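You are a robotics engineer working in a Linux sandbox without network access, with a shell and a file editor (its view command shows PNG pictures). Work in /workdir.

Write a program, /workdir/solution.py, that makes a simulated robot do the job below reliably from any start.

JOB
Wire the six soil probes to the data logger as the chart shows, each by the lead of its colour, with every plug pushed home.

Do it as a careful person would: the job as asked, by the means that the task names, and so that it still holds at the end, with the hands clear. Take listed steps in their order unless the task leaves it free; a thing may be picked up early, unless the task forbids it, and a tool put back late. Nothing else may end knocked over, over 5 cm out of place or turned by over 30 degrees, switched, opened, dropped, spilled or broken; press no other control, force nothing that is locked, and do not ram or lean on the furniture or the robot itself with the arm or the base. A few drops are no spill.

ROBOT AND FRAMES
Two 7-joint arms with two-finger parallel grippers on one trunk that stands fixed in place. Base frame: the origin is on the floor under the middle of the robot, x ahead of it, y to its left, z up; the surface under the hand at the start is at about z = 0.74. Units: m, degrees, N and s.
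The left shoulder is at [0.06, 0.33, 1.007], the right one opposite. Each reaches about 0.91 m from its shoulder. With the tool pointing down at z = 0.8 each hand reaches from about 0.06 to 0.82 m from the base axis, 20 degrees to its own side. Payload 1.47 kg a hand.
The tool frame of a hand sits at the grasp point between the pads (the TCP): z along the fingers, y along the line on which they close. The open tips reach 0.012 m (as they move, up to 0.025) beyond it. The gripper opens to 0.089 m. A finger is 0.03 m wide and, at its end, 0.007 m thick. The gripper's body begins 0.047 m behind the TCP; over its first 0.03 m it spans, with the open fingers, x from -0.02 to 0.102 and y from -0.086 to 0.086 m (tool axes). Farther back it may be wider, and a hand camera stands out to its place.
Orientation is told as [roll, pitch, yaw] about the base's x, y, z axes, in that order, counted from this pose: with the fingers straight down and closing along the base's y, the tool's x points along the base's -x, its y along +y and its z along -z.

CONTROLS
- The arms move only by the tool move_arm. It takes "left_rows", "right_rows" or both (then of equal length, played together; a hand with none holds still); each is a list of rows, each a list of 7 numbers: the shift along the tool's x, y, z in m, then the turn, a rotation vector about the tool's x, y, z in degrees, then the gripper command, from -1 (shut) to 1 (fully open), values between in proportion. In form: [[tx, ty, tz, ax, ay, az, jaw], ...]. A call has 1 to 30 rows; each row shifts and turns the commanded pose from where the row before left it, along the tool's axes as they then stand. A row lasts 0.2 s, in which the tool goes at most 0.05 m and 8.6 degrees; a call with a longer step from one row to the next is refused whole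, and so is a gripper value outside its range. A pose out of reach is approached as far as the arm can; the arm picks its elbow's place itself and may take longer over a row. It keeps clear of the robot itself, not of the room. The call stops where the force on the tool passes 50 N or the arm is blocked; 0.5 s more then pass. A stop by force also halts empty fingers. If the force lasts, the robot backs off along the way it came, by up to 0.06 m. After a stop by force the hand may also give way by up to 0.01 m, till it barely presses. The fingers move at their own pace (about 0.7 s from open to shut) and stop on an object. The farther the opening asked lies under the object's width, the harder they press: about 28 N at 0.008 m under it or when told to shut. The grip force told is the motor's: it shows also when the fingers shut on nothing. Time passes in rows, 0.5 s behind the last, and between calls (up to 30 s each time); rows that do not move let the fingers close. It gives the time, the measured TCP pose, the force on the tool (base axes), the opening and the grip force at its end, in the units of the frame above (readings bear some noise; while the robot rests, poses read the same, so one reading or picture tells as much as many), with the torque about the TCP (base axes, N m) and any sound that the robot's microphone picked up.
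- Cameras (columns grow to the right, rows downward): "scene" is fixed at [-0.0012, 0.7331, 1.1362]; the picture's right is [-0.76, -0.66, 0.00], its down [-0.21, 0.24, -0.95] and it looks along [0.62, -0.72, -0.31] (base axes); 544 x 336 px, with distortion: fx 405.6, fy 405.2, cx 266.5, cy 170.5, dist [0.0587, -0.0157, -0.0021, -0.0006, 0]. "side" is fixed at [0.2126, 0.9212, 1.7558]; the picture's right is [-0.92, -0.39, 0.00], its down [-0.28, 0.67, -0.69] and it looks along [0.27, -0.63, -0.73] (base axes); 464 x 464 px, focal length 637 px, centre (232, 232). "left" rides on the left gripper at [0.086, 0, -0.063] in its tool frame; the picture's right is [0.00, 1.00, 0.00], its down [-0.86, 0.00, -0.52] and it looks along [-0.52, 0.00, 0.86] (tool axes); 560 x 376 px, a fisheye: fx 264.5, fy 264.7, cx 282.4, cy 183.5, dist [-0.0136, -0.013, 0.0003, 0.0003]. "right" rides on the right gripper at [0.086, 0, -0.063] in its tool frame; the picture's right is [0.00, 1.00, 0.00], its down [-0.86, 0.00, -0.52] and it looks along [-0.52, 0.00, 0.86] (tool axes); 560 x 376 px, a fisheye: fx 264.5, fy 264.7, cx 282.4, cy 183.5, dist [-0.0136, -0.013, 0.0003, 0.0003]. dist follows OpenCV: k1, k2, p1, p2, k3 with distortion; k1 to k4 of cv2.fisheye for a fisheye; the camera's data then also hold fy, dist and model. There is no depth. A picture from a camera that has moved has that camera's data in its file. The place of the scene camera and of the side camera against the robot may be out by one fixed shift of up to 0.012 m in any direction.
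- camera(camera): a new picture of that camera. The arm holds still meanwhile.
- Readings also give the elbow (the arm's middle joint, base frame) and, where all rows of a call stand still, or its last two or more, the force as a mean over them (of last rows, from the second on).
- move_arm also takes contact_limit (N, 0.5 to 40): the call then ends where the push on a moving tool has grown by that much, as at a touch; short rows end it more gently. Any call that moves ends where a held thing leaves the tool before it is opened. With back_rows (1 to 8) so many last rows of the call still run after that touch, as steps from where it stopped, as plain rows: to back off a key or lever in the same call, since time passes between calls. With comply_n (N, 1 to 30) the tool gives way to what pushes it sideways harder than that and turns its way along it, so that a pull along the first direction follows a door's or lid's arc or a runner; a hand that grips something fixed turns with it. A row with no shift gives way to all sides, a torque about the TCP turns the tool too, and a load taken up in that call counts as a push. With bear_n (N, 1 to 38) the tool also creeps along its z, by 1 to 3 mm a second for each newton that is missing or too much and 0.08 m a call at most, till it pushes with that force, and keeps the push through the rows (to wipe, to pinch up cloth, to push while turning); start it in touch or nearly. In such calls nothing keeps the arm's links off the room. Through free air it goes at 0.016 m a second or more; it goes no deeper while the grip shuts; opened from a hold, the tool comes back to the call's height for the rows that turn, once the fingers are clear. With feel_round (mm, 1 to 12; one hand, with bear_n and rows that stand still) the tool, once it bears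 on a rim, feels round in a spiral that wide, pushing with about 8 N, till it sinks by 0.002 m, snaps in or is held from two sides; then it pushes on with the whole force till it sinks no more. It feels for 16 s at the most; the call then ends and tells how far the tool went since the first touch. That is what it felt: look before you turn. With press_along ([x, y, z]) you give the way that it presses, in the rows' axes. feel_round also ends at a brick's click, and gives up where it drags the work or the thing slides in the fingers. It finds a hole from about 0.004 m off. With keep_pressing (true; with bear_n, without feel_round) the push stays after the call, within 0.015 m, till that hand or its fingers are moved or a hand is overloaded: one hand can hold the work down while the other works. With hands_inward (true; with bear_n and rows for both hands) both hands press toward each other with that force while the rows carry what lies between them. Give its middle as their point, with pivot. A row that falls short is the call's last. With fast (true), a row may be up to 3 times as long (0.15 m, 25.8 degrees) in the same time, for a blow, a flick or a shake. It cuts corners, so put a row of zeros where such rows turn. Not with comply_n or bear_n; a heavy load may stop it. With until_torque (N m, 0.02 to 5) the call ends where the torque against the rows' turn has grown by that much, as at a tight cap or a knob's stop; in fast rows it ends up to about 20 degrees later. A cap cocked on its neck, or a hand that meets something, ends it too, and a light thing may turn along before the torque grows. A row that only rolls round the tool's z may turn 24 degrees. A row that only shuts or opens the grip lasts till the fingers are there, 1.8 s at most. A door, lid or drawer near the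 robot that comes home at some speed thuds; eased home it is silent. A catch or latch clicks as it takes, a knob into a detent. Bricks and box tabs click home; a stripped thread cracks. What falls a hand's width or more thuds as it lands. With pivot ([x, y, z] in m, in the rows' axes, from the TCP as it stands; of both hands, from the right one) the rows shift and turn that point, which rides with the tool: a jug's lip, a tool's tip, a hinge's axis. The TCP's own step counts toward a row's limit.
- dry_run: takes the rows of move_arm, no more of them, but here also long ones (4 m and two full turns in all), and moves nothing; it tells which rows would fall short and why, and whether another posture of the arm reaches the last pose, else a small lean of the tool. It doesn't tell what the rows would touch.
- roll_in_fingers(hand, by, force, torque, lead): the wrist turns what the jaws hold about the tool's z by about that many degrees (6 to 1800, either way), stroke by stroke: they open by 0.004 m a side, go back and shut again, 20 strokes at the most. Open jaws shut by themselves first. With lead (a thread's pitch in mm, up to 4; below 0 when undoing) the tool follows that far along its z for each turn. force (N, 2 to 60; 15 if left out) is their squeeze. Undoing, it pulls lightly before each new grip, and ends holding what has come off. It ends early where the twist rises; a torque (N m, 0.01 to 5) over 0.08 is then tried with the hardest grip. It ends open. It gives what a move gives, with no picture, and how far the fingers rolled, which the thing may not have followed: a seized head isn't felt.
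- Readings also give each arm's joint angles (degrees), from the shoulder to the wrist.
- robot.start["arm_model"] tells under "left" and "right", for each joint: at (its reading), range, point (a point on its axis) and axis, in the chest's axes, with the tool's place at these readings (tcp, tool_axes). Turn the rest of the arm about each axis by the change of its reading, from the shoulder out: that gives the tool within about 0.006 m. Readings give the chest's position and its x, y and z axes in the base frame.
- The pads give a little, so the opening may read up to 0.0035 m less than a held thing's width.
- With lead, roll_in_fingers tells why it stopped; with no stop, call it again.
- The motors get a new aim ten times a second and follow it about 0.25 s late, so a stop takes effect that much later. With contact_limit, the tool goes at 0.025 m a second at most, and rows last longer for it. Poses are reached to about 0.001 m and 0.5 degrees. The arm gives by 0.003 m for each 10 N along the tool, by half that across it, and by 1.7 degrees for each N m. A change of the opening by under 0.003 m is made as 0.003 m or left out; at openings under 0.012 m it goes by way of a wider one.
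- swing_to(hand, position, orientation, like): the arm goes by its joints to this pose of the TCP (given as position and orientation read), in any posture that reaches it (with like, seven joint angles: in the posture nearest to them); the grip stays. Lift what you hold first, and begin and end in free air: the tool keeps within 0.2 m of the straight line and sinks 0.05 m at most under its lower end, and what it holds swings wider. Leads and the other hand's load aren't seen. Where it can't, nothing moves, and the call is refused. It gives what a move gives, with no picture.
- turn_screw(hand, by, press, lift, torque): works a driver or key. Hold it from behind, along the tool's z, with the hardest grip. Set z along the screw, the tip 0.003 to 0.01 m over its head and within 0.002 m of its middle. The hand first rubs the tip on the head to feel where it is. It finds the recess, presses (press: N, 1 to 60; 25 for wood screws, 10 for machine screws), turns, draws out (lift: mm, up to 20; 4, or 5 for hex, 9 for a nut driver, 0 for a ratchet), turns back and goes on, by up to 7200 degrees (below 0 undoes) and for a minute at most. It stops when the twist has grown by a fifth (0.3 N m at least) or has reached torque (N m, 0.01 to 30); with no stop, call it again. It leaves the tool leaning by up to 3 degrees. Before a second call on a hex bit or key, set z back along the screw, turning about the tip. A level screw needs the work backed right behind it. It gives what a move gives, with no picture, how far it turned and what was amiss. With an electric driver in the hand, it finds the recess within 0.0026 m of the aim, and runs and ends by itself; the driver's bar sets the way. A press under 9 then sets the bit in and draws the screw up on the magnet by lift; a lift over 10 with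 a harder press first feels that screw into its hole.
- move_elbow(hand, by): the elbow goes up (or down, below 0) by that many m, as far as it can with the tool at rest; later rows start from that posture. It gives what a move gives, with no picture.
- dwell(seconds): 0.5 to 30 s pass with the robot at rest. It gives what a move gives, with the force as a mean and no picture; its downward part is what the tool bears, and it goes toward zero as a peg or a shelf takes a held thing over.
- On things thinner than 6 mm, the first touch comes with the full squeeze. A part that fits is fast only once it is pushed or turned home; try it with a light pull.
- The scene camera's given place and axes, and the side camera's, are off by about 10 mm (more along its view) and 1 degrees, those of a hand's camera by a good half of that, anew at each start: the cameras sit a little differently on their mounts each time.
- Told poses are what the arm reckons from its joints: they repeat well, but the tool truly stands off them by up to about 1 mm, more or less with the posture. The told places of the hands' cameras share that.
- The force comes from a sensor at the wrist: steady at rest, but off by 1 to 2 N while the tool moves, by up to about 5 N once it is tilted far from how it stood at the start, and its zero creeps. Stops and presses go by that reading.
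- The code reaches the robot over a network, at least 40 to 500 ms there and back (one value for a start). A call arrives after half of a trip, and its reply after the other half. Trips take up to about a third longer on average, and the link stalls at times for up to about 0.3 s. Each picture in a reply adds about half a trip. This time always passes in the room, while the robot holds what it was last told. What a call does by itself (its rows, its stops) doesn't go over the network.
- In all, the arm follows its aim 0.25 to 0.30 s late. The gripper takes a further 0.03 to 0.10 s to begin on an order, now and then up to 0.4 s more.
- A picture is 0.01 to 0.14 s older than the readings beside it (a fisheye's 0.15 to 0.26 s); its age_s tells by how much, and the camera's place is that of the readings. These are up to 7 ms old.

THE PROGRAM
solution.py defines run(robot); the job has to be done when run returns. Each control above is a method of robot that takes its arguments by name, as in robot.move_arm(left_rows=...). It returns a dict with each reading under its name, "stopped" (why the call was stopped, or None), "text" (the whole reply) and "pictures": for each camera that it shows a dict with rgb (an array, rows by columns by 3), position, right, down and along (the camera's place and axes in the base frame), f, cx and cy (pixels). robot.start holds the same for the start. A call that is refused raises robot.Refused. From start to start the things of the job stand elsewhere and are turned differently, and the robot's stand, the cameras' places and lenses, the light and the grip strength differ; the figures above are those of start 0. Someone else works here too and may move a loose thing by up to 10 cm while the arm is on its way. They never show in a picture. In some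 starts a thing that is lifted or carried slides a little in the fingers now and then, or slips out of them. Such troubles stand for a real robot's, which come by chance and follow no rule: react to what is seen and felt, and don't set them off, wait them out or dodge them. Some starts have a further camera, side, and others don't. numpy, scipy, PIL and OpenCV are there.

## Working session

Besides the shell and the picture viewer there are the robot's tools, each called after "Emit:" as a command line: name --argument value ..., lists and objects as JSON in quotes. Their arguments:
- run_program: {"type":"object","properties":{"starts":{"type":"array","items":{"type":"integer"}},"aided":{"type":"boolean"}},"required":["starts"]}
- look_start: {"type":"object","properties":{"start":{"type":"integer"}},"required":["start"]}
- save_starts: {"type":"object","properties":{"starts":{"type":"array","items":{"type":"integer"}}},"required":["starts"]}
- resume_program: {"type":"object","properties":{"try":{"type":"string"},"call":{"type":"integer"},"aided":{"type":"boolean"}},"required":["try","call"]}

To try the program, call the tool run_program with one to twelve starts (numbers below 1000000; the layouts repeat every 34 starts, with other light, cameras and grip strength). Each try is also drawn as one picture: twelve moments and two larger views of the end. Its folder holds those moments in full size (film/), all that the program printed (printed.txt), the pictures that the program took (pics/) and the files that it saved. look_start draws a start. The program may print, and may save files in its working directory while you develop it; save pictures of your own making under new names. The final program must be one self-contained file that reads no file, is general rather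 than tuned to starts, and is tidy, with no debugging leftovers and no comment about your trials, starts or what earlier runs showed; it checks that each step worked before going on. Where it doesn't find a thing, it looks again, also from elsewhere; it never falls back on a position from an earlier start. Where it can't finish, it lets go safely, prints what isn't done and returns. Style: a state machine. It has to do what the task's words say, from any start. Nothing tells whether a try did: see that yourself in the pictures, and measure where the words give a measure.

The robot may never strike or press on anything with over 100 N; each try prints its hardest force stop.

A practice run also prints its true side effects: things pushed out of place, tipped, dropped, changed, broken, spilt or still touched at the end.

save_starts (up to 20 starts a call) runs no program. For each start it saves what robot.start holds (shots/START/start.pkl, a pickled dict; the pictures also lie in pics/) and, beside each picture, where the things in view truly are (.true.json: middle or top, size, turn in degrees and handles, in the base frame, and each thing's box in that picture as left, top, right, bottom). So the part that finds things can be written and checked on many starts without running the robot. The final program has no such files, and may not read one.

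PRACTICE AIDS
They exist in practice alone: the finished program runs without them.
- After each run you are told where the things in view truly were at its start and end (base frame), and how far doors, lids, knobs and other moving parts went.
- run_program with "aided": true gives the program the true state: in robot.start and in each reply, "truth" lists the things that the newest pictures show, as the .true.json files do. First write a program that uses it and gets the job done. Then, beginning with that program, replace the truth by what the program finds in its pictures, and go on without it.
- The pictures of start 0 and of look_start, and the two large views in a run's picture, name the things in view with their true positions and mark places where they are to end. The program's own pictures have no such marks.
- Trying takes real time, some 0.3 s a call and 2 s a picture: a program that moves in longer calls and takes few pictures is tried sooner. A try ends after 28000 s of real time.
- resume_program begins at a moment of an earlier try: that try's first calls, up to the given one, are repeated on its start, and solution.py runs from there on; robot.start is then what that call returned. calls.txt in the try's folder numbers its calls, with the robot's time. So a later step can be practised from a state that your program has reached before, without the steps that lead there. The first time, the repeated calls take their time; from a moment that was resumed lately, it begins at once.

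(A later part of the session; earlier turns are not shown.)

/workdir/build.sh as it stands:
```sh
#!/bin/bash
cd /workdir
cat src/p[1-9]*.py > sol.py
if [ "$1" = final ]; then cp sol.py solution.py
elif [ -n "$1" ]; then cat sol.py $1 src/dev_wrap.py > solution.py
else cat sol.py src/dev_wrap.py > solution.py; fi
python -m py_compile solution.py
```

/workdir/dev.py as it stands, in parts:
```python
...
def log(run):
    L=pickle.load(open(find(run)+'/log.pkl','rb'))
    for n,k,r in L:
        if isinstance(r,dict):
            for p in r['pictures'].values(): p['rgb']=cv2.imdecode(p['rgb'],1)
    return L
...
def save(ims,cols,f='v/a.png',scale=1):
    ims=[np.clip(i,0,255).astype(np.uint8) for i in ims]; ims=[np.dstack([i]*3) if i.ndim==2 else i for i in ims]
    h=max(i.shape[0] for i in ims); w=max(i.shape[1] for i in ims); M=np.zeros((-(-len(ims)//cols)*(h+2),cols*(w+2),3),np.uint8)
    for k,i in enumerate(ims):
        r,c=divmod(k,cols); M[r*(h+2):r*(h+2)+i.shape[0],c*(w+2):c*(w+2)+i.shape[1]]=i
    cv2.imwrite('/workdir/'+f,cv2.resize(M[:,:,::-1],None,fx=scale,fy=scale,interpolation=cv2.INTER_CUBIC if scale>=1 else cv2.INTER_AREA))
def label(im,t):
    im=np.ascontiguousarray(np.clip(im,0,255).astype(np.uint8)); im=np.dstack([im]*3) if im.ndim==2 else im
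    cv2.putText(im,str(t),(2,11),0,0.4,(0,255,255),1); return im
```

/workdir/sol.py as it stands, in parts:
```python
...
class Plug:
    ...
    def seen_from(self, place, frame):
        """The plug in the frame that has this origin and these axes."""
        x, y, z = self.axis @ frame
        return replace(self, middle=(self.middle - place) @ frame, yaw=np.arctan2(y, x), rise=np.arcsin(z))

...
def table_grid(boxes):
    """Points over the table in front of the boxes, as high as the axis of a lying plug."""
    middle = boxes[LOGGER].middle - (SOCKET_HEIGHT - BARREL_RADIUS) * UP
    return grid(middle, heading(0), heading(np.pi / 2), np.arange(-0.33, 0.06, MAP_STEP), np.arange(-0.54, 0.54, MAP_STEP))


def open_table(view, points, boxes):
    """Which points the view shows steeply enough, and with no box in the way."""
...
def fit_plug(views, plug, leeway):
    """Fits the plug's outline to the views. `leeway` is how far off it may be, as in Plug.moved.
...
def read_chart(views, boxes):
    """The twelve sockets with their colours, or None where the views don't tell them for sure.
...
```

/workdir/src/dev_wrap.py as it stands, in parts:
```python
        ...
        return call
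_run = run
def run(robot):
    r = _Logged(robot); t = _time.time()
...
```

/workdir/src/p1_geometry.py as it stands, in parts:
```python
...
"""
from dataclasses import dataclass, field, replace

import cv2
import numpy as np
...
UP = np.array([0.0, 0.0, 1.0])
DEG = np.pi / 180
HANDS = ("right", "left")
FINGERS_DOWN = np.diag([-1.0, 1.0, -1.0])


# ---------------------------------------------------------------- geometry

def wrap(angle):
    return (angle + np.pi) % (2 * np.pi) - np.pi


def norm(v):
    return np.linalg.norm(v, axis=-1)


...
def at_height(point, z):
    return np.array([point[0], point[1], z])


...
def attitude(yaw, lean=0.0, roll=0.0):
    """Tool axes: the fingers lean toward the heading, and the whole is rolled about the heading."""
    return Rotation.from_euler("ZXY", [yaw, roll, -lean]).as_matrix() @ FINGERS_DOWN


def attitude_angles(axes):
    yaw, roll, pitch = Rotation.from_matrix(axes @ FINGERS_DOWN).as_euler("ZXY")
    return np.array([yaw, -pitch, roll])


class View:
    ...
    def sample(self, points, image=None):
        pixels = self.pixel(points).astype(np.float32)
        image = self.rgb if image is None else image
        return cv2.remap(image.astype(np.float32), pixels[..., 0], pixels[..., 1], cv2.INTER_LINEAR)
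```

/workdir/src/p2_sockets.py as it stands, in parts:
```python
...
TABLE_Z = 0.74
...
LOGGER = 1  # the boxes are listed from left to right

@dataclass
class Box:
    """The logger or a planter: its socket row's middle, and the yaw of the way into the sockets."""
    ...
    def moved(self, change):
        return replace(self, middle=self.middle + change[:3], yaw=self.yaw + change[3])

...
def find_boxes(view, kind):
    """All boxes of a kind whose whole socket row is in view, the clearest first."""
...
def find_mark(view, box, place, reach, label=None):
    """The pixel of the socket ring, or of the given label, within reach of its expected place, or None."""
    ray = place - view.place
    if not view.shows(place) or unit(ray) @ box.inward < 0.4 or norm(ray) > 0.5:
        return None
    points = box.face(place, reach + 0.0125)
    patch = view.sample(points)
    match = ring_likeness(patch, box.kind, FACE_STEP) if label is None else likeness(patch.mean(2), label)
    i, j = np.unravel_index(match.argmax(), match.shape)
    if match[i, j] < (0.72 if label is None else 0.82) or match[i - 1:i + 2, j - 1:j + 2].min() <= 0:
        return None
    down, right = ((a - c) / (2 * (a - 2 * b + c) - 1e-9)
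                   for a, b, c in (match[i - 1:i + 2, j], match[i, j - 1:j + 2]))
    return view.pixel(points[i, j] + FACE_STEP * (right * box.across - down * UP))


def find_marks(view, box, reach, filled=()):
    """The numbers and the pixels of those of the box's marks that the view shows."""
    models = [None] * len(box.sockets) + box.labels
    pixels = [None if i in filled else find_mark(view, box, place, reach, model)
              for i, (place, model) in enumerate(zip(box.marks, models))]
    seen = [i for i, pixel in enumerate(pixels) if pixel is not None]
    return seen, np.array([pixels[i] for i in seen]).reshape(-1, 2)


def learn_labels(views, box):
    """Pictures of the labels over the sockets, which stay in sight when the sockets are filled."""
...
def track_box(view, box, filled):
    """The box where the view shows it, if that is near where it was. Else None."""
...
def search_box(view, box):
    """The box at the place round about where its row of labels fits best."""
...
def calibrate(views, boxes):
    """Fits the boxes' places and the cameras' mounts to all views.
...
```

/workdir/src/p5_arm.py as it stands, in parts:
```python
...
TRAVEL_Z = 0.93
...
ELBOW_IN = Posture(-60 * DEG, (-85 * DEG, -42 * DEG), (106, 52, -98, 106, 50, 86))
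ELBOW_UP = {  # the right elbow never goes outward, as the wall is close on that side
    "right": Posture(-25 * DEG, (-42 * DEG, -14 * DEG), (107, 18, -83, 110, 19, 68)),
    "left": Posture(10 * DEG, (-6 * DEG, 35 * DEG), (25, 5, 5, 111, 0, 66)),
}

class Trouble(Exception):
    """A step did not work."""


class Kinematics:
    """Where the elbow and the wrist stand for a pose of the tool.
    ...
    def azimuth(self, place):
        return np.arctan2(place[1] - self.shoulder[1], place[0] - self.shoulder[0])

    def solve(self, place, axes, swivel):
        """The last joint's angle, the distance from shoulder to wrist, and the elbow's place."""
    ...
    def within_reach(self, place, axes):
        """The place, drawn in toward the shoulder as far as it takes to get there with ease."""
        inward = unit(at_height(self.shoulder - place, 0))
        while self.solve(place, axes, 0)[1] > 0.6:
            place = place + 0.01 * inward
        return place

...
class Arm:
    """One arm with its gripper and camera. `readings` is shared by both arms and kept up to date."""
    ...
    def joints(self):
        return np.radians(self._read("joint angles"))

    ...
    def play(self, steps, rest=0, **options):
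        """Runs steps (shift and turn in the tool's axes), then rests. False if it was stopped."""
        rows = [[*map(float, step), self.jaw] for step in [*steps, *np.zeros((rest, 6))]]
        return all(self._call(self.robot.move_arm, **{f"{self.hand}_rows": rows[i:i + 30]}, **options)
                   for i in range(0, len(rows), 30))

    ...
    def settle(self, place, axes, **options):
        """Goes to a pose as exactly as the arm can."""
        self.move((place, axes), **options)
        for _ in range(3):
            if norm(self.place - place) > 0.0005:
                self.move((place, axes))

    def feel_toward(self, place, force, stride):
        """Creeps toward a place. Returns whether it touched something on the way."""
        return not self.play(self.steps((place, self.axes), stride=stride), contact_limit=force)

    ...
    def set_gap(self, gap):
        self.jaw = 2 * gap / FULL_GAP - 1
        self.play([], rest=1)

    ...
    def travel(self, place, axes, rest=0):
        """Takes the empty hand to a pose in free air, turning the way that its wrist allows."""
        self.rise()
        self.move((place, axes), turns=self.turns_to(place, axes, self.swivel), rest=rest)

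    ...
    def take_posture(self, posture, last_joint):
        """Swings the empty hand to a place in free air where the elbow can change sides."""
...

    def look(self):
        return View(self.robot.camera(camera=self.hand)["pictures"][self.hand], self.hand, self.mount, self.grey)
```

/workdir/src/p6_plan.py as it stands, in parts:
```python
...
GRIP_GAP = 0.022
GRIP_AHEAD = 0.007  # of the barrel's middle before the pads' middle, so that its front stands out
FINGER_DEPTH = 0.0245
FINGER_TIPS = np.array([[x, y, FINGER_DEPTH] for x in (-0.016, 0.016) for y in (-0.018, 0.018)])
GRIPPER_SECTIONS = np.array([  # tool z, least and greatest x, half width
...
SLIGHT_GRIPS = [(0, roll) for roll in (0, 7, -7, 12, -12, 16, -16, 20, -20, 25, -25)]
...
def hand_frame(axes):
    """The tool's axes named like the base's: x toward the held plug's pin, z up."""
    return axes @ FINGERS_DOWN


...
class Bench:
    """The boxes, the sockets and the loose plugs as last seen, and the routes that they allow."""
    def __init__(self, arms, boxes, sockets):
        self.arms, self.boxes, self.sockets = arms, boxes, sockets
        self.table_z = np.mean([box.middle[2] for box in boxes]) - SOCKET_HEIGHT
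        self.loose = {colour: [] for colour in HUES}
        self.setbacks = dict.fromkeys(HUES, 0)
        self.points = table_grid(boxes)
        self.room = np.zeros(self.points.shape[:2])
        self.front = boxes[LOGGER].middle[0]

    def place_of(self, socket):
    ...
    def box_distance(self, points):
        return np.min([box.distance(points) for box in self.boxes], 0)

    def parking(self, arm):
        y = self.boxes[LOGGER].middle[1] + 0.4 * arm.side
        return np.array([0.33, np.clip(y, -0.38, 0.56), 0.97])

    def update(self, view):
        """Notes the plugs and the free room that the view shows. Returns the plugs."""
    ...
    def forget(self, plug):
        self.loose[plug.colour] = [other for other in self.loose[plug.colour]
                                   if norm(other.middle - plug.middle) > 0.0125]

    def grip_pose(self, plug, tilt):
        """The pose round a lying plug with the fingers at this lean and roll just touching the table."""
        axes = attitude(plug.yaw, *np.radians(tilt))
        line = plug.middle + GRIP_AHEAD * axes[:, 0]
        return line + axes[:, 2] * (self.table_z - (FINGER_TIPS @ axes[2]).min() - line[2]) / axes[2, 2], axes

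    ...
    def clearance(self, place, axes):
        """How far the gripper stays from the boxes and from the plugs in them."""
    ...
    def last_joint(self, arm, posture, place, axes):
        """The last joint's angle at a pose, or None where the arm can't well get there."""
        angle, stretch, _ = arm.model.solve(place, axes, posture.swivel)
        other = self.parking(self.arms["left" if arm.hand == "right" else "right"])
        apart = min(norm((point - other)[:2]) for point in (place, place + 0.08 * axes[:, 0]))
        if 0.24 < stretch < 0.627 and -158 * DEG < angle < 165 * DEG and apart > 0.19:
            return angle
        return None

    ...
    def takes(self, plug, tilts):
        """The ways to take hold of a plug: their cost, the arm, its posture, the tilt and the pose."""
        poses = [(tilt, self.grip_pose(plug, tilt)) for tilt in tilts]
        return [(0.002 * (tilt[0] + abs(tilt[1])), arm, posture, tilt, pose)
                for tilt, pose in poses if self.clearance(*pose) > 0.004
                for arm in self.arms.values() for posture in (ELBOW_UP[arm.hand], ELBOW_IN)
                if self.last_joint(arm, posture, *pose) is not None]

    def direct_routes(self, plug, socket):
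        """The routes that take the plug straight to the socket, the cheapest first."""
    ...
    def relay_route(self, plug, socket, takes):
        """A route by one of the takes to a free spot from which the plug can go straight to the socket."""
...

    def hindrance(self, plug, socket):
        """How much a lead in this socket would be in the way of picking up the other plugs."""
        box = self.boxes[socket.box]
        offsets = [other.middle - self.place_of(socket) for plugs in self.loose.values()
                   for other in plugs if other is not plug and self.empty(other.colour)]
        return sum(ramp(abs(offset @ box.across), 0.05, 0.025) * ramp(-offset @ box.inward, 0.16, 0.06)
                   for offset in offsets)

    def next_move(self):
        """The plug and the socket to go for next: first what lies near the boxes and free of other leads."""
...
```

View /workdir/v/a.png

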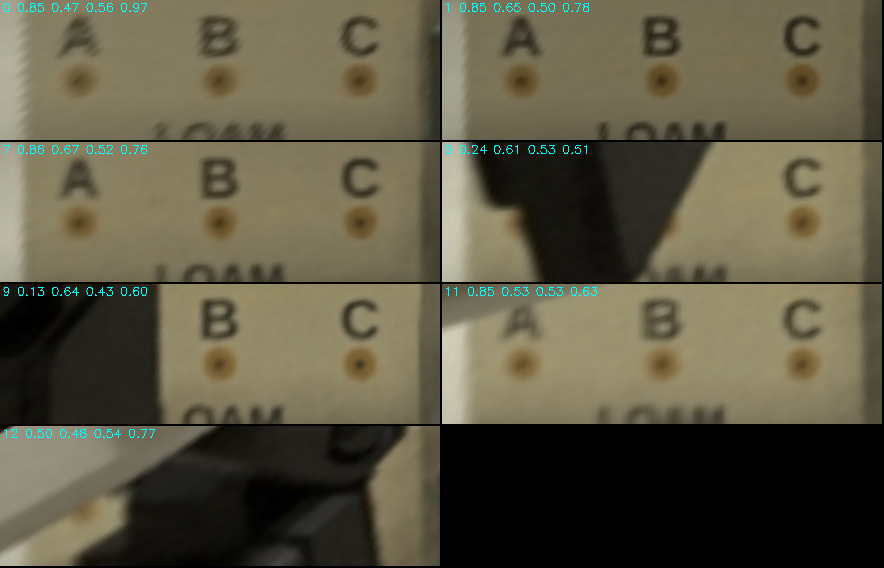

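```bash
cd /workdir && python - <<'E'
import re
def sub(f,a,b):
    s=open(f).read(); assert s.count(a)==1,(f,a,s.count(a)); open(f,'w').write(s.replace(a,b))
sub('src/p2_sockets.py','norm(ray) > 0.5:','norm(ray) > 0.6:')
sub('src/p2_sockets.py','''is not None]
        labels.append(''','''is not None]
        if not patches:
            raise Trouble(f"a socket of a {box.kind} is not in sight")
        labels.append(''')
sub('src/p5_arm.py','''class Trouble(Exception):
    """A step did not work."""


''','')
sub('src/p1_geometry.py','''FINGERS_DOWN = np.diag([-1.0, 1.0, -1.0])
''','''FINGERS_DOWN = np.diag([-1.0, 1.0, -1.0])


class Trouble(Exception):
    """A step did not work."""
''')
sub('src/p1_geometry.py','''field, replace
''','''field, replace
from enum import Enum, auto
''')
sub('src/p5_arm.py','''    def look(self):
''','''    def adopt(self, posture, place, axes):
        """Puts the elbow on the posture's side, unless it is there, for work at this pose."""
        if not posture.span[0] <= self.swivel <= posture.span[1]:
            self.take_posture(posture, self.model.solve(place, axes, posture.swivel)[0])

    def park(self, place):
        """Takes the empty hand out of the other's way. The right elbow goes inward, away from the wall."""
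        axes = attitude(self.model.azimuth(place) - self.side * np.sign(self.joints[6]) * 45 * DEG)
        if self.hand == "right":
            self.adopt(ELBOW_IN, place, axes)
        self.travel(place, axes)

    def look(self):
''')
sub('src/p6_plan.py','''    def parking(self, arm):
        y = self.boxes[LOGGER].middle[1] + 0.4 * arm.side
        return np.array([0.33, np.clip(y, -0.38, 0.56), 0.97])

''','')
sub('src/p6_plan.py','''@dataclass
class Route:''','''def parking(side, middle):
    """Where the hand of this side waits while the other one works round the middle."""
    return np.array([0.33, np.clip(middle[1] + 0.4 * side, -0.38, 0.56), 0.97])


@dataclass
class Route:''')
sub('src/p6_plan.py','''        angle, stretch, _ = arm.model.solve(place, axes, posture.swivel)
        other = self.parking(self.arms["left" if arm.hand == "right" else "right"])
        apart = min(norm((point - other)[:2]) for point in (place, place + 0.08 * axes[:, 0]))
        if 0.24 < stretch < 0.627 and -158 * DEG < angle < 165 * DEG and apart > 0.19:
            return angle
''','''        angle, stretch, elbow = arm.model.solve(place, axes, posture.swivel)
        middle = self.boxes[LOGGER].middle
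        apart = min(norm((point - parking(-arm.side, middle))[:2]) for point in (place, place + 0.08 * axes[:, 0]))
        if 0.24 < stretch < 0.627 and -158 * DEG < angle < 165 * DEG and apart > 0.19 and elbow[1] > middle[1] - 0.42:
            return angle
''')
sub('src/p6_plan.py','''        return [(0.002 * (tilt[0] + abs(tilt[1])), arm, posture, tilt, pose)
                for tilt, pose in poses if self.clearance(*pose) > 0.004
                for arm in self.arms.values() for posture in (ELBOW_UP[arm.hand], ELBOW_IN)
''','''        stances = [(arm, posture) for arm in self.arms.values() for posture in (ELBOW_UP[arm.hand], ELBOW_IN)]
        return [(0.002 * (tilt[0] + abs(tilt[1])) + 0.008 * ((arm, posture) != self.stance), arm, posture, tilt, pose)
                for tilt, pose in poses if self.clearance(*pose) > 0.004 for arm, posture in stances
''')
sub('src/p6_plan.py','''        self.front = boxes[LOGGER].middle[0]
''','''        self.front = boxes[LOGGER].middle[0]  # the table reaches at least this far toward the robot
        self.stance = None  # the arm at work and its posture
''')
sub('src/p6_plan.py','''    def hindrance(''','''    def route(self, plug, socket):
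        routes = self.direct_routes(plug, socket)
        route = routes[0] if routes else self.relay_route(plug, socket, sorted(
            self.takes(plug, SLIGHT_GRIPS), key=lambda take: take[0]))
        if route is None:
            raise Trouble(f"no hand can get at a {plug.colour} plug")
        return route

    def carry_path(self, start, goal):
        """Poses that take a held plug from one pose to another, low over the table and round the boxes."""
        angles = attitude_angles(start[1])
        turn = wrap(attitude_angles(goal[1]) - angles)
        poses = [(start[0] + 0.03 * UP, start[1])]
        for share in np.linspace(0, 1, 7):
            place = at_height(start[0] + share * (goal[0] - start[0]), self.table_z + CARRY_HEIGHT)
            axes = attitude(*(angles + share * turn))
            while self.box_distance(place) < 0.085 or self.clearance(place, axes) < 0.01:
                place = place - 0.005 * self.boxes[LOGGER].inward
            poses.append((place, axes))
        return poses + [goal]

    def hindrance(''')
sub('src/p6_plan.py','''FINGER_DEPTH = 0.0245
''','''CARRY_HEIGHT = 0.09
FINGER_DEPTH = 0.0245
''')
E
cat > src/p7_job.py <<'E'
# ---------------------------------------------------------------- the job

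SURVEY_STATIONS = [  # from the logger: back and to the arm's own side; then height, lean and outward yaw
    (0.18, 0.00, 0.95, 45, 0), (0.17, 0.02, 0.92, 20, 25), (0.16, 0.17, 0.93, 35, 20), (0.14, 0.12, 0.92, 0, 10),
    (0.17, 0.13, 0.94, -20, 20), (0.17, 0.03, 0.92, 0, 50), (0.20, 0.03, 0.94, -10, 85)]
TABLE_STATIONS = SURVEY_STATIONS[3:]
STATION_SHIFTS = np.array([[0, 0, 0], [-0.03, 0.05, 0.02], [0.02, -0.04, 0.01]])
HOLE_SEARCH = 0.0018 * np.array([  # across and up
    (0, 0), (0, 1), (0, -1), (1, 0.5), (1, -0.5), (-1, -0.5), (-1, 0.5), (0, 2), (0, -2),
    (1, -1.5), (-1, -1.5), (-1, 1.5), (1, 1.5), (2, 0), (-2, 0), (0, 3), (0, -3)])
PLUG_GAPS = (0.0115, 0.0138)  # what the gripper reads with a barrel, and nothing else, between its pads
STANDOFF = 0.04
MOST_TROUBLES = 30


class State(Enum):
    SURVEY = auto()    # find the boxes, read the chart, find the plugs
    PLAN = auto()      # choose the next plug, its socket and the arm
    SEARCH = auto()    # look for plugs that are missing
    LOOK = auto()      # see the plug afresh from above
    GRIP = auto()
    CARRY = auto()
    AIM = auto()       # measure the socket and the plug in the hand
    FEEL = auto()      # find the hole with the pin
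    PUSH = auto()
    RELEASE = auto()
    PUT_DOWN = auto()  # lay the plug where it can be gripped better
    RECOVER = auto()
    INSPECT = auto()
    FINISH = auto()
    END = auto()


class Job:
    """The state machine. The method of a state's name does its step and returns the next state."""

    def __init__(self, robot):
        readings = dict(robot.start)
        self.arms = {hand: Arm(robot, hand, readings) for hand in HANDS}
        self.arm = self.arms["left"]  # the arm at work; the other one is parked
        self.middle = np.array([0.62, 0.05, TABLE_Z])  # where the work centres, until the logger is found
        self.bench = self.route = None
        self.held = None  # the plug in the hand's frame
        self.troubles = self.searches = 0

    def step(self, state):
        try:
            return getattr(self, state.name.lower())()
        except Trouble as trouble:
            print(f"{state.name}: {trouble}")
            self.troubles += 1
            if state is State.FINISH:
                return State.END
            return State.RECOVER if self.troubles < MOST_TROUBLES else State.FINISH

    # ------------------------------------------------------------ looking about

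    def engage(self, arm, posture, place, axes, rest=0):
        """Brings an empty hand to a pose in free air, with the other hand out of its way."""
        if arm is not self.arm:
            self.arm.park(parking(self.arm.side, self.middle))
            self.arm = arm
        arm.adopt(posture, place, axes)
        arm.travel(place, axes, rest)

    def tour(self, arm, stations, shift):
        """The views from these stations."""
        for back, aside, z, lean, yaw in stations:
            place = at_height(self.middle + [-back, arm.side * aside, 0], z) + shift
            least = arm.side * arm.model.azimuth(place) + (45 if arm.hand == "right" else 30) * DEG
            axes = attitude(arm.side * max(yaw * DEG, least), lean * DEG)
            place = arm.model.within_reach(place, axes)
            if arm is self.arm and back != stations[0][0]:
                arm.travel(place, axes, rest=3)
            else:
                self.engage(arm, ELBOW_UP[arm.hand], place, axes, rest=3)
            yield arm.look()

    def find_the_boxes(self):
        arm, boxes, views = self.arms["right"], {}, []
        for x, y in ((0.45, 0.04), (0.43, 0.14), (0.45, -0.06), (0.39, 0.08), (0.50, 0.0)):
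            self.engage(arm, ELBOW_UP["right"], np.array([x, y, 1.0]), attitude(0, 45 * DEG), rest=3)
            views.append(arm.look())
            loggers = find_boxes(views[-1], "logger")
            if loggers:
                self.middle = boxes.setdefault(LOGGER, loggers[0]).middle
                for planter in find_boxes(views[-1], "planter"):
                    boxes.setdefault(LOGGER + (1 if planter.middle[1] < self.middle[1] else -1), planter)
            if len(boxes) == 3:
                return [boxes[i] for i in range(3)], views
        raise Trouble("the logger and the planters are not all in sight")

    def survey(self):
        boxes, chart_views = self.find_the_boxes()
        shift = STATION_SHIFTS[self.troubles % len(STATION_SHIFTS)]
        tours = {hand: list(self.tour(arm, SURVEY_STATIONS, shift)) for hand, arm in self.arms.items()}
        views = chart_views + tours["right"] + tours["left"]
        boxes, mounts, misses = calibrate(views, boxes)
        if np.median(np.concatenate(misses)) > 0.6:
            raise Trouble("the views of the sockets don't agree")
        points = table_grid(boxes)[::4, ::4]
        for hand, arm in self.arms.items():
            table = np.vstack([view.sample(points)[open_table(view, points, boxes)] for view in tours[hand]])
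            arm.mount, arm.grey = mounts[hand], np.median(np.log(table + 6), 0)
        for view in views:
            view.grey = self.arms[view.hand].grey
        for box in boxes:
            box.labels = learn_labels(views, box)
        sockets = read_chart(chart_views + [tour[0] for tour in tours.values()], boxes)
        if sockets is None:
            raise Trouble("the chart can't be read")
        self.bench = Bench(self.arms, boxes, sockets)
        plugs = [plug for tour in tours.values() for view in tour[-len(TABLE_STATIONS):]
                 for plug in self.bench.update(view)]
        self.bench.front = min([plug.middle[0] for plug in plugs if plug.score > 0.85], default=self.bench.front)
        return State.PLAN

    def search(self):
        if self.searches >= 2 * len(STATION_SHIFTS):
            return State.FINISH
        arm = self.arm if self.searches % 2 == 0 else self.arms[HANDS[self.arm.hand == HANDS[0]]]
        shift = STATION_SHIFTS[self.searches // 2]
        self.searches += 1
        for view in self.tour(arm, TABLE_STATIONS, shift):
            if self.bench.update(view):
                break
        return State.PLAN

    def track(self, view, number):
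        """Measures a box's place anew. Returns how far it has moved."""
        box, filled = self.bench.boxes[number], self.bench.filled(number)
        found = track_box(view, box, filled) or track_box(view, search_box(view, box), filled)
        if found is None:
            raise Trouble(f"the sockets of a {box.kind} are not in sight")
        self.bench.boxes[number] = found
        return norm(found.sockets - box.sockets).max()

    # ------------------------------------------------------------ from the table into a socket

    def plan(self):
        if all(socket.done for socket in self.bench.sockets):
            return State.INSPECT
        move = self.bench.next_move()
        if move is None:
            return State.SEARCH
        self.bench.setbacks[move[0].colour] += 1
        self.route = self.bench.route(*move)
        return State.LOOK

    def look(self):
        bench, route = self.bench, self.route
        place, axes = bench.grip_pose(route.plug, route.tilt)
        self.engage(route.arm, route.posture, at_height(place, TRAVEL_Z), axes, rest=3)
        bench.stance = route.arm, route.posture
        if abs(self.arm.gap - GRIP_GAP) > 0.002:
            self.arm.set_gap(GRIP_GAP)
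        self.overhead = self.arm.look()
        bench.forget(route.plug)
        plugs = [plug for plug in bench.update(self.overhead)
                 if plug.colour == route.plug.colour and norm(plug.middle - route.plug.middle) < 0.02]
        if not plugs:
            return State.PLAN
        plug = fit_plug([self.overhead], plugs[0], np.array([0.01, 0.01, 0.0005, 0.3, 0.02]))
        self.route = bench.route(plug, route.socket)
        same_way = bench.stance == (self.route.arm, self.route.posture) and abs(wrap(plug.yaw - route.plug.yaw)) < 0.5
        return State.GRIP if same_way else State.LOOK

    def grip(self):
        bench, route, arm = self.bench, self.route, self.arm
        place, axes = bench.grip_pose(route.plug, route.tilt)
        arm.move((at_height(place, TRAVEL_Z), axes), (place + 0.1 * UP, axes))
        arm.move((place + 0.04 * UP, axes), rest=2, contact_limit=6)
        plug = fit_plug([self.overhead, arm.look()], route.plug, np.array([0.005, 0.005, 0.001, 0.2, 0.05]))
        if plug.score < 0.5 or norm(plug.middle - route.plug.middle) > 0.006:
            raise Trouble(f"the {plug.colour} plug is not where it was")
        place, axes = bench.grip_pose(plug, route.tilt)
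        arm.settle(place + 0.018 * UP, axes, contact_limit=6)
        if not arm.feel_toward(place + 0.006 * UP, 4, 0.002):
            arm.feel_toward(place - 0.003 * UP, 4, 0.0008)
        arm.shift(0.0007 * UP)
        if arm.place[2] - place[2] > 0.006:
            raise Trouble(f"the fingers don't get down beside the {plug.colour} plug")
        arm.set_gap(0)
        if arm.gap > PLUG_GAPS[1]:
            arm.set_gap(GRIP_GAP)
            arm.settle(place + 0.0045 * UP, axes)
            arm.set_gap(0)
        bench.forget(plug)
        held = plug.seen_from(arm.place, hand_frame(arm.axes))
        self.held = replace(held, middle=held.middle * [1, 0, 1], yaw=0.0)
        if not PLUG_GAPS[0] < arm.gap < PLUG_GAPS[1]:
            raise Trouble(f"the fingers don't hold the {plug.colour} plug alone")
        self.first_sight = self.see_held(arm.look())
        return State.CARRY if route.spot is None else State.PUT_DOWN

    def see_held(self, view):
        """The plug as the view shows it between the fingers, in the hand's frame."""
        place, frame = self.arm.place, hand_frame(self.arm.axes)
        expected = self.held.seen_from(-place @ frame, frame.T)
        return fit_plug([view], expected, np.array([0.005, 0.001, 0.001, 0.03, 0.1])).seen_from(place, frame)

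    def socket_pose(self, depth):
        return self.bench.socket_pose(self.route.socket, self.held, self.route.roll, depth)

    def carry(self):
        self.arm.move(*self.bench.carry_path(self.arm.pose, self.socket_pose(-STANDOFF)), rest=3, contact_limit=6)
        return State.AIM

    def aim(self):
        view = self.arm.look()
        if self.track(view, self.route.socket.box) > 0.015:
            return State.CARRY
        sight = self.see_held(view)
        print("  held", self.held.middle * 1000, self.held.rise / DEG, "first", self.first_sight.middle * 1000, self.first_sight.rise / DEG, self.first_sight.score, "now", sight.middle * 1000, sight.rise / DEG, sight.score)
        return State.FEEL

    def feel(self):
        arm, box = self.arm, self.bench.boxes[self.route.socket.box]
        before, axes = self.socket_pose(-0.004)
        for across, up in HOLE_SEARCH:
            place = before + across * box.across + up * UP
            arm.settle(place, axes, contact_limit=6)
            arm.feel_toward(place + 0.014 * box.inward, 3, 0.0005)
            print("  depth", across, up, (arm.place - before) @ box.inward - 0.004)
            if (arm.place - before) @ box.inward > 0.0075:
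                return State.PUSH
            arm.move((place, axes))
        raise Trouble(f"the {self.held.colour} plug doesn't find its socket")

    def push(self):
        arm, inward = self.arm, self.bench.boxes[self.route.socket.box].inward
        for stroke in (0.017, 0.02, 0.024):
            arm.shift(-0.003 * inward)
            arm.heard = ""
            arm.play([[*stroke * inward @ arm.axes, 0, 0, 0]])
            if "snap" in arm.heard or arm.feel_toward(arm.place - 0.008 * inward, 5.5, 0.0005):
                return State.RELEASE
            arm.feel_toward(arm.place + 0.012 * inward, 3, 0.0005)
        raise Trouble(f"the {self.held.colour} plug doesn't go home")

    def release(self):
        bench, arm, socket = self.bench, self.arm, self.route.socket
        arm.set_gap(GRIP_GAP)
        self.held, socket.done, self.searches = None, True, 0
        bench.setbacks[socket.colour] = 0
        back = arm.place - 0.012 * bench.boxes[socket.box].inward
        arm.move((back, arm.axes), (back + 0.03 * UP - 0.03 * bench.boxes[socket.box].inward, arm.axes), rest=2)
        self.track(arm.look(), socket.box)
        return State.PLAN

    # ------------------------------------------------------------ setbacks and the end

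    def put_down(self):
        bench, arm, spot = self.bench, self.arm, self.route.spot
        place, axes = bench.grip_pose(spot, self.route.tilt)
        arm.move(*bench.carry_path(arm.pose, (place + 0.015 * UP, axes)), contact_limit=6)
        arm.feel_toward(place + 0.001 * UP, 3, 0.001)
        arm.set_gap(GRIP_GAP)
        self.held = None
        bench.loose[spot.colour].insert(0, replace(spot, score=1.0, crowding=0.0))
        self.route = bench.route(bench.loose[spot.colour][0], self.route.socket)
        return State.LOOK

    def recover(self):
        self.held = None
        return State.FINISH

    def inspect(self):
        return State.FINISH

    def finish(self):
        arm = self.arm
        arm.set_gap(GRIP_GAP)
        arm.park(parking(arm.side, self.middle))
        if self.bench is None:
            print("Not done: no probe is wired.")
        else:
            for socket in self.bench.sockets:
                if not socket.done:
                    print(f"Not done: the {socket.colour} lead is not plugged into its {self.bench.boxes[socket.box].kind}.")
        return State.END


def run(robot):
    job, state = Job(robot), State.SURVEY
    while state is not State.END:
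        state = job.step(state)
E
python - <<'E'
s=open('/workdir/src/dev_wrap.py').read()
s=s.replace('''_run = run
''','''_step = Job.step
def _logged_step(s, state):
    r = s.route; t = _time.process_time(); np.set_printoptions(precision=4, suppress=True, linewidth=200)
    d = ''
    if state.name in ('LOOK', 'GRIP') and r:
        p = r.plug; d = f"{p.colour} {p.middle} yaw {p.yaw/DEG:.0f} sc {p.score:.2f} cr {p.crowding:.2f} > {r.socket.box}.{r.socket.number} {r.arm.hand} sw {r.posture.swivel/DEG:.0f} tilt {r.tilt} roll {r.roll/DEG:.0f}" + ('' if r.spot is None else f" spot {r.spot.middle} {r.spot.yaw/DEG:.0f}")
    if state.name == 'PLAN': d = ' '.join(f'[{b.middle[0]:.4f} {b.middle[1]:.4f} {b.middle[2]:.4f} {b.yaw/DEG:.1f}]' for b in s.bench.boxes)
    print(' ==', state.name, d, f'(cpu {t:.0f})')
    return _step(s, state)
Job.step = _logged_step
_run = run
''')
open('/workdir/src/dev_wrap.py','w').write(s)
E
./build.sh
```

```text
(no output)
```

Emit:
run_program --starts '[36]'

```text
start 36: the program ran to its end; ended at 150 s after 69 calls; force stops 0; side effects: none; picture: runs/016_start36/film.png
truly, at the start (base frame, m): probe lead middle [0.486, 0.359, 0.744]; probe plug middle [0.382, 0.238, 0.746], turned 153.0 degrees; probe plug middle [0.417, 0.213, 0.747], turned 171.0 degrees; probe lead middle [0.459, 0.228, 0.742]; probe plug middle [0.431, 0.065, 0.746], turned 30.0 degrees; probe plug middle [0.469, 0.072, 0.746], turned 18.0 degrees; probe lead middle [0.551, 0.283, 0.745]; probe plug middle [0.547, 0.123, 0.746], turned -1.0 degrees; probe plug middle [0.58, 0.128, 0.746], turned 7.0 degrees; probe lead middle [0.357, -0.219, 0.742]; probe plug middle [0.375, -0.059, 0.746], turned -13.0 degrees; probe plug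 middle [0.412, -0.068, 0.746], turned -13.0 degrees; probe lead middle [0.481, -0.295, 0.742]; probe plug middle [0.482, -0.134, 0.746], turned 3.0 degrees; probe plug middle [0.52, -0.139, 0.746], turned 150.0 degrees; probe lead middle [0.554, -0.21, 0.742]
truly, at the end (base frame, m): probe lead middle [0.486, 0.359, 0.744]; probe plug middle [0.382, 0.238, 0.746], turned 153.0 degrees; probe plug middle [0.417, 0.213, 0.747], turned 171.0 degrees; probe lead middle [0.459, 0.228, 0.742]; probe plug middle [0.431, 0.065, 0.746], turned 30.0 degrees; probe plug middle [0.469, 0.072, 0.746], turned 18.0 degrees; probe lead middle [0.551, 0.283, 0.745]; probe plug middle [0.547, 0.123, 0.746], turned -1.0 degrees; probe plug middle [0.58, 0.128, 0.746], turned 7.0 degrees; probe lead middle [0.357, -0.219, 0.742]; probe plug middle [0.375, -0.059, 0.746], turned -13.0 degrees; probe plug middle [0.412, -0.068, 0.746], turned -13.0 degrees; probe lead middle [0.481, -0.295, 0.743]; probe plug middle [0.482, -0.134, 0.746], turned 3.0 degrees; probe plug middle [0.52, -0.139, 0.747], turned 164.0 degrees; probe lead middle [0.572, -0.173, 0.744]
Not done: the blue lead is not plugged into its logger.
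Not done: the purple lead is not plugged into its logger.
Not done: the white lead is not plugged into its logger.
 70 calls 94 s
```

```bash
cd /workdir; sed -n '38,200p' runs/016_start36/out.txt | cut -c1-260
```

```text
 == LOOK purple [ 0.5679 -0.0565  0.7463] yaw 80 sc 0.97 cr 0.00 > 2.2 right sw -25 tilt (0, -20) roll 0 spot [ 0.5274 -0.0055  0.7463] 80 (cpu 17)
  #36 move_ l 10 [0.3292, 0.4664, 0.97] [0.0, 0.1, 72.0] q [13, -41, -33, 146, -22, 72, -114] F [0.3, 0.4, 0.2] gap 0.0888 t 80.3 
  #37 swing r 0 [0.4799, -0.0799, 0.9803] [0.2, 0.0, 72.9] q [106, 18, -83, 110, 20, 69, 123] F [0.1, 0.0, 0.3] gap 0.0888 t 87.0 
  #38 move_ r 7 [0.5588, -0.0627, 0.9298] [-19.9, 0.1, 79.8] q [97, 30, -72, 114, 23, 42, 116] F [0.3, -1.0, -0.1] gap 0.0888 t 89.3 
  #39 move_ r 1 [0.5588, -0.0626, 0.9299] [-20.3, 0.0, 79.8] q [98, 30, -72, 115, 23, 41, 116] F [0.2, -1.0, 0.0] gap 0.0216 t 91.0 
  #40 camera right
 == GRIP purple [ 0.5668 -0.0552  0.7462] yaw 85 sc 0.99 cr 0.03 > 2.2 right sw -25 tilt (0, -20) roll 0 spot [ 0.5274 -0.0055  0.7463] 85 (cpu 18)
  #41 move_ r 3 [0.5575, -0.0615, 0.8685] [-20.0, 0.0, 85.5] q [90, 32, -62, 119, 29, 32, 108] F [0.2, -1.0, 0.2] gap 0.0216 t 94.2 
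  #42 move_ r 4 [0.5583, -0.0613, 0.809] [-20.0, 0.0, 85.5] q [82, 36, -51, 120, 35, 24, 104] F [0.2, -1.3, -0.5] gap 0.0216 t 97.8 
  #43 camera right
  #44 move_ r 1 [0.5576, -0.0611, 0.7865] [-20.0, 0.0, 85.5] q [79, 39, -48, 120, 38, 22, 103] F [0.3, -1.1, 0.0] gap 0.0216 t 100.1 
  #45 move_ r 6 [0.5574, -0.0611, 0.7751] [-20.0, 0.0, 85.5] q [78, 40, -46, 119, 39, 20, 102] F [0.0, -0.9, -0.5] gap 0.0216 t 102.1 
  #46 move_ r 12 [0.5579, -0.0614, 0.7698] [-20.0, 0.0, 85.5] q [77, 40, -45, 119, 40, 20, 102] F [0.1, -1.0, -0.2] gap 0.0216 t 104.8 >> stopped in row 10 (right hand): the force on the tool changed by as much as was asked; the commanded pose now 
  #47 move_ r 1 [0.5578, -0.0612, 0.7708] [-20.0, 0.0, 85.5] q [77, 40, -45, 119, 39, 20, 102] F [0.1, -1.0, -0.4] gap 0.0216 t 105.9 
  #48 move_ r 1 [0.5579, -0.0613, 0.7708] [-20.0, 0.0, 85.5] q [77, 40, -45, 119, 39, 20, 102] F [0.4, -1.1, -0.3] gap 0.0123 t 107.2 
  #49 camera right
 == PUT_DOWN  (cpu 19)
  #50 move_ r 11 [0.5188, -0.0113, 0.7832] [-20.0, 0.0, 85.0] q [88, 40, -50, 120, 36, 23, 112] F [0.1, -1.3, -0.4] gap 0.0123 t 115.5 
  #51 move_ r 14 [0.519, -0.0109, 0.7707] [-20.0, 0.0, 85.0] q [86, 41, -48, 120, 37, 21, 111] F [0.1, -0.8, 0.0] gap 0.0123 t 119.2 
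  #52 move_ r 1 [0.5189, -0.0109, 0.7707] [-20.0, 0.0, 85.0] q [86, 41, -48, 120, 37, 21, 111] F [-0.1, -1.0, -0.2] gap 0.0219 t 120.4 
 == LOOK purple [ 0.5274 -0.0055  0.7463] yaw 85 sc 1.00 cr 0.00 > 2.2 right sw -60 tilt (5, 0) roll 0 (cpu 19)
  #53 move_ r 4 [0.5194, -0.0118, 0.9293] [-20.0, -0.1, 85.0] q [105, 28, -73, 116, 20, 41, 120] F [0.3, -0.9, -0.4] gap 0.0219 t 122.3 
  #54 swing r 0 [0.4802, -0.0799, 0.9802] [0.0, -0.1, 82.3] q [105, 50, -99, 107, 49, 85, 93] F [0.2, 0.3, 0.2] gap 0.0219 t 124.2 
  #55 move_ r 6 [0.5263, -0.0145, 0.9294] [0.1, -5.0, 85.1] q [92, 52, -84, 98, 57, 80, 94] F [-0.3, -0.1, -0.2] gap 0.0219 t 126.2 
  #56 camera right
 == GRIP purple [ 0.5286 -0.005   0.7461] yaw 87 sc 0.97 cr 0.00 > 2.2 right sw -60 tilt (5, 0) roll 0 (cpu 20)
  #57 move_ r 3 [0.5281, -0.0138, 0.8651] [0.1, -5.0, 86.6] q [91, 56, -78, 101, 62, 74, 90] F [-0.1, -0.3, 0.1] gap 0.0219 t 129.3 
  #58 move_ r 4 [0.5282, -0.0133, 0.8062] [0.1, -5.0, 86.6] q [89, 60, -73, 103, 68, 69, 87] F [-0.3, -0.3, 0.3] gap 0.0219 t 133.0 
  #59 camera right
  #60 move_ r 1 [0.5283, -0.0145, 0.783] [-0.4, -5.0, 86.8] q [88, 61, -71, 104, 70, 67, 86] F [-0.1, 0.0, 0.2] gap 0.0219 t 135.3 
  #61 move_ r 1 [0.5277, -0.0134, 0.7831] [0.2, -5.0, 87.2] q [88, 61, -71, 103, 69, 67, 86] F [-0.1, -0.1, -0.3] gap 0.0219 t 136.4 
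  #62 move_ r 1 [0.5275, -0.0134, 0.7834] [0.1, -5.0, 86.7] q [88, 61, -71, 104, 70, 67, 86] F [-0.2, -0.3, 0.2] gap 0.0219 t 137.4 
  #63 move_ r 1 [0.5285, -0.0145, 0.7841] [0.1, -5.0, 86.7] q [88, 61, -71, 103, 69, 67, 86] F [-0.2, -0.4, -0.2] gap 0.0219 t 138.5 
  #64 move_ r 7 [0.5274, -0.0137, 0.772] [0.1, -5.0, 86.7] q [88, 62, -69, 104, 70, 66, 86] F [-0.5, 0.3, 2.3] gap 0.0219 t 140.8 
  #65 move_ r 13 [0.528, -0.013, 0.7713] [-0.3, -4.9, 86.8] q [88, 62, -69, 104, 70, 66, 86] F [-0.2, 0.0, 1.8] gap 0.0219 t 143.0 >> stopped in row 7 (right hand): the force on the tool changed by as much as was asked; the commanded pose now l
  #66 move_ r 1 [0.527, -0.0143, 0.7718] [-0.3, -4.9, 86.8] q [88, 62, -69, 104, 70, 66, 86] F [0.0, 0.1, 1.0] gap 0.0219 t 144.1 
GRIP: the fingers don't get down beside the purple plug
 == RECOVER  (cpu 20)
 == FINISH  (cpu 20)
  #67 move_ r 1 [0.5271, -0.0141, 0.7718] [-0.3, -4.9, 86.8] q [88, 62, -69, 104, 70, 66, 86] F [0.0, 0.1, 1.2] gap 0.0219 t 145.1 
  #68 move_ r 4 [0.5273, -0.0129, 0.9298] [-0.3, -5.0, 86.8] q [92, 51, -83, 98, 57, 80, 93] F [-0.7, -0.2, -0.1] gap 0.0219 t 146.8 
  #69 move_ r 10 [0.3299, -0.3352, 0.971] [0.1, -0.1, 44.1] q [118, 63, -136, 148, 38, 87, 95] F [-0.2, -0.1, 0.3] gap 0.0219 t 149.9 
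Not done: the red lead is not plugged into its planter.
Not done: the yellow lead is not plugged into its planter.
Not done: the green lead is not plugged into its planter.
Not done: the blue lead is not plugged into its planter.
Not done: the purple lead is not plugged into its planter.
Not done: the white lead is not plugged into its planter.
Not done: the red lead is not plugged into its logger.
Not done: the yellow lead is not plugged into its logger.
Not done: the green lead is not plugged into its logger.
Not done: the blue lead is not plugged into its logger.
Not done: the purple lead is not plugged into its logger.
Not done: the white lead is not plugged into its logger.
```

View /workdir/runs/016_start36/film.png

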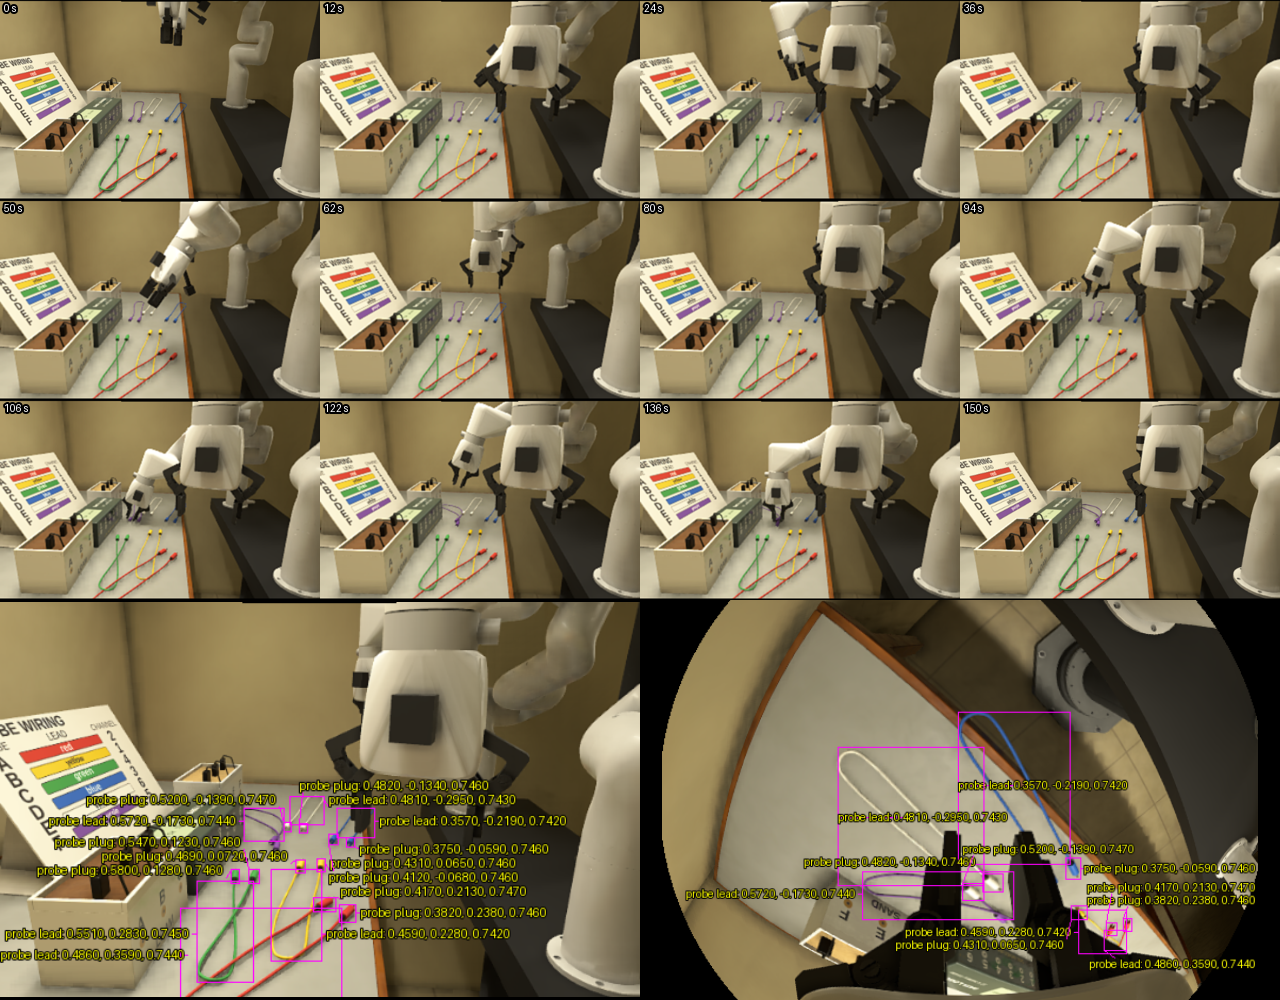

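```bash
cd /workdir && cat > show.py <<'E'
import sys
from dev import *
run=sys.argv[1]; ns=[int(a) for a in sys.argv[2].split(',')]; crop=eval(sys.argv[3]) if len(sys.argv)>3 else None; sc=float(sys.argv[4]) if len(sys.argv)>4 else 1
V={v.n:v for v in views(run)}
ims=[V[n].rgb if not crop else V[n].rgb[crop[1]:crop[3],crop[0]:crop[2]] for n in ns]
ims=[label(cv2.resize(i[::-1,::-1],None,fx=sc,fy=sc,interpolation=cv2.INTER_CUBIC),n) for i,n in zip(ims,ns)]
save(ims,max(1,min(len(ims),1200//ims[0].shape[1])))
E
python show.py 016_start36 40,43,49,56,59 "(160,0,400,300)" 1.5; python - <<'E'
from dev import *
L=log('016_start36'); print(L[46][2]['text'][:600]); print([k for k in L[46][2]])
E
```

```text
time_s: 104.8
left_position: [0.3298, 0.4658, 0.9698]
left_orientation: [0.1, 0.0, 72.0]
left_contact_force: [0.3, 0.1, 0.3]
left_wrist_torque: [-0.02, 0.05, 0.01]
left_finger_gap: 0.0888
left_finger_force: 0.1
left_joint angles: [12.7, -40.9, -32.8, 145.9, -22.0, 71.5, -114.0]
left_elbow: [-0.0879, 0.3931, 1.2573]
right_position: [0.5579, -0.0614, 0.7698]
right_orientation: [-20.0, 0.0, 85.5]
right_contact_force: [0.1, -1.0, -0.2]
right_wrist_torque: [0.14, -0.01, 0.05]
right_finger_gap: 0.0216
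right_finger_force: 0.0
right_joint angles: [76.9, 40.2, -44.7, 119.2, 39.5, 19.5, 101.5]
right_elb
['stopped', 'text', 'time_s', 'left_position', 'left_orientation', 'left_contact_force', 'left_wrist_torque', 'left_finger_gap', 'left_finger_force', 'left_joint angles', 'left_elbow', 'right_position', 'right_orientation', 'right_contact_force', 'right_wrist_torque', 'right_finger_gap', 'right_finger_force', 'right_joint angles', 'right_elbow', "right joints allow a turn about the tool's z of", 'chest position', 'chest axes', 'stopped in row 10 (right hand)', 'pictures']
```

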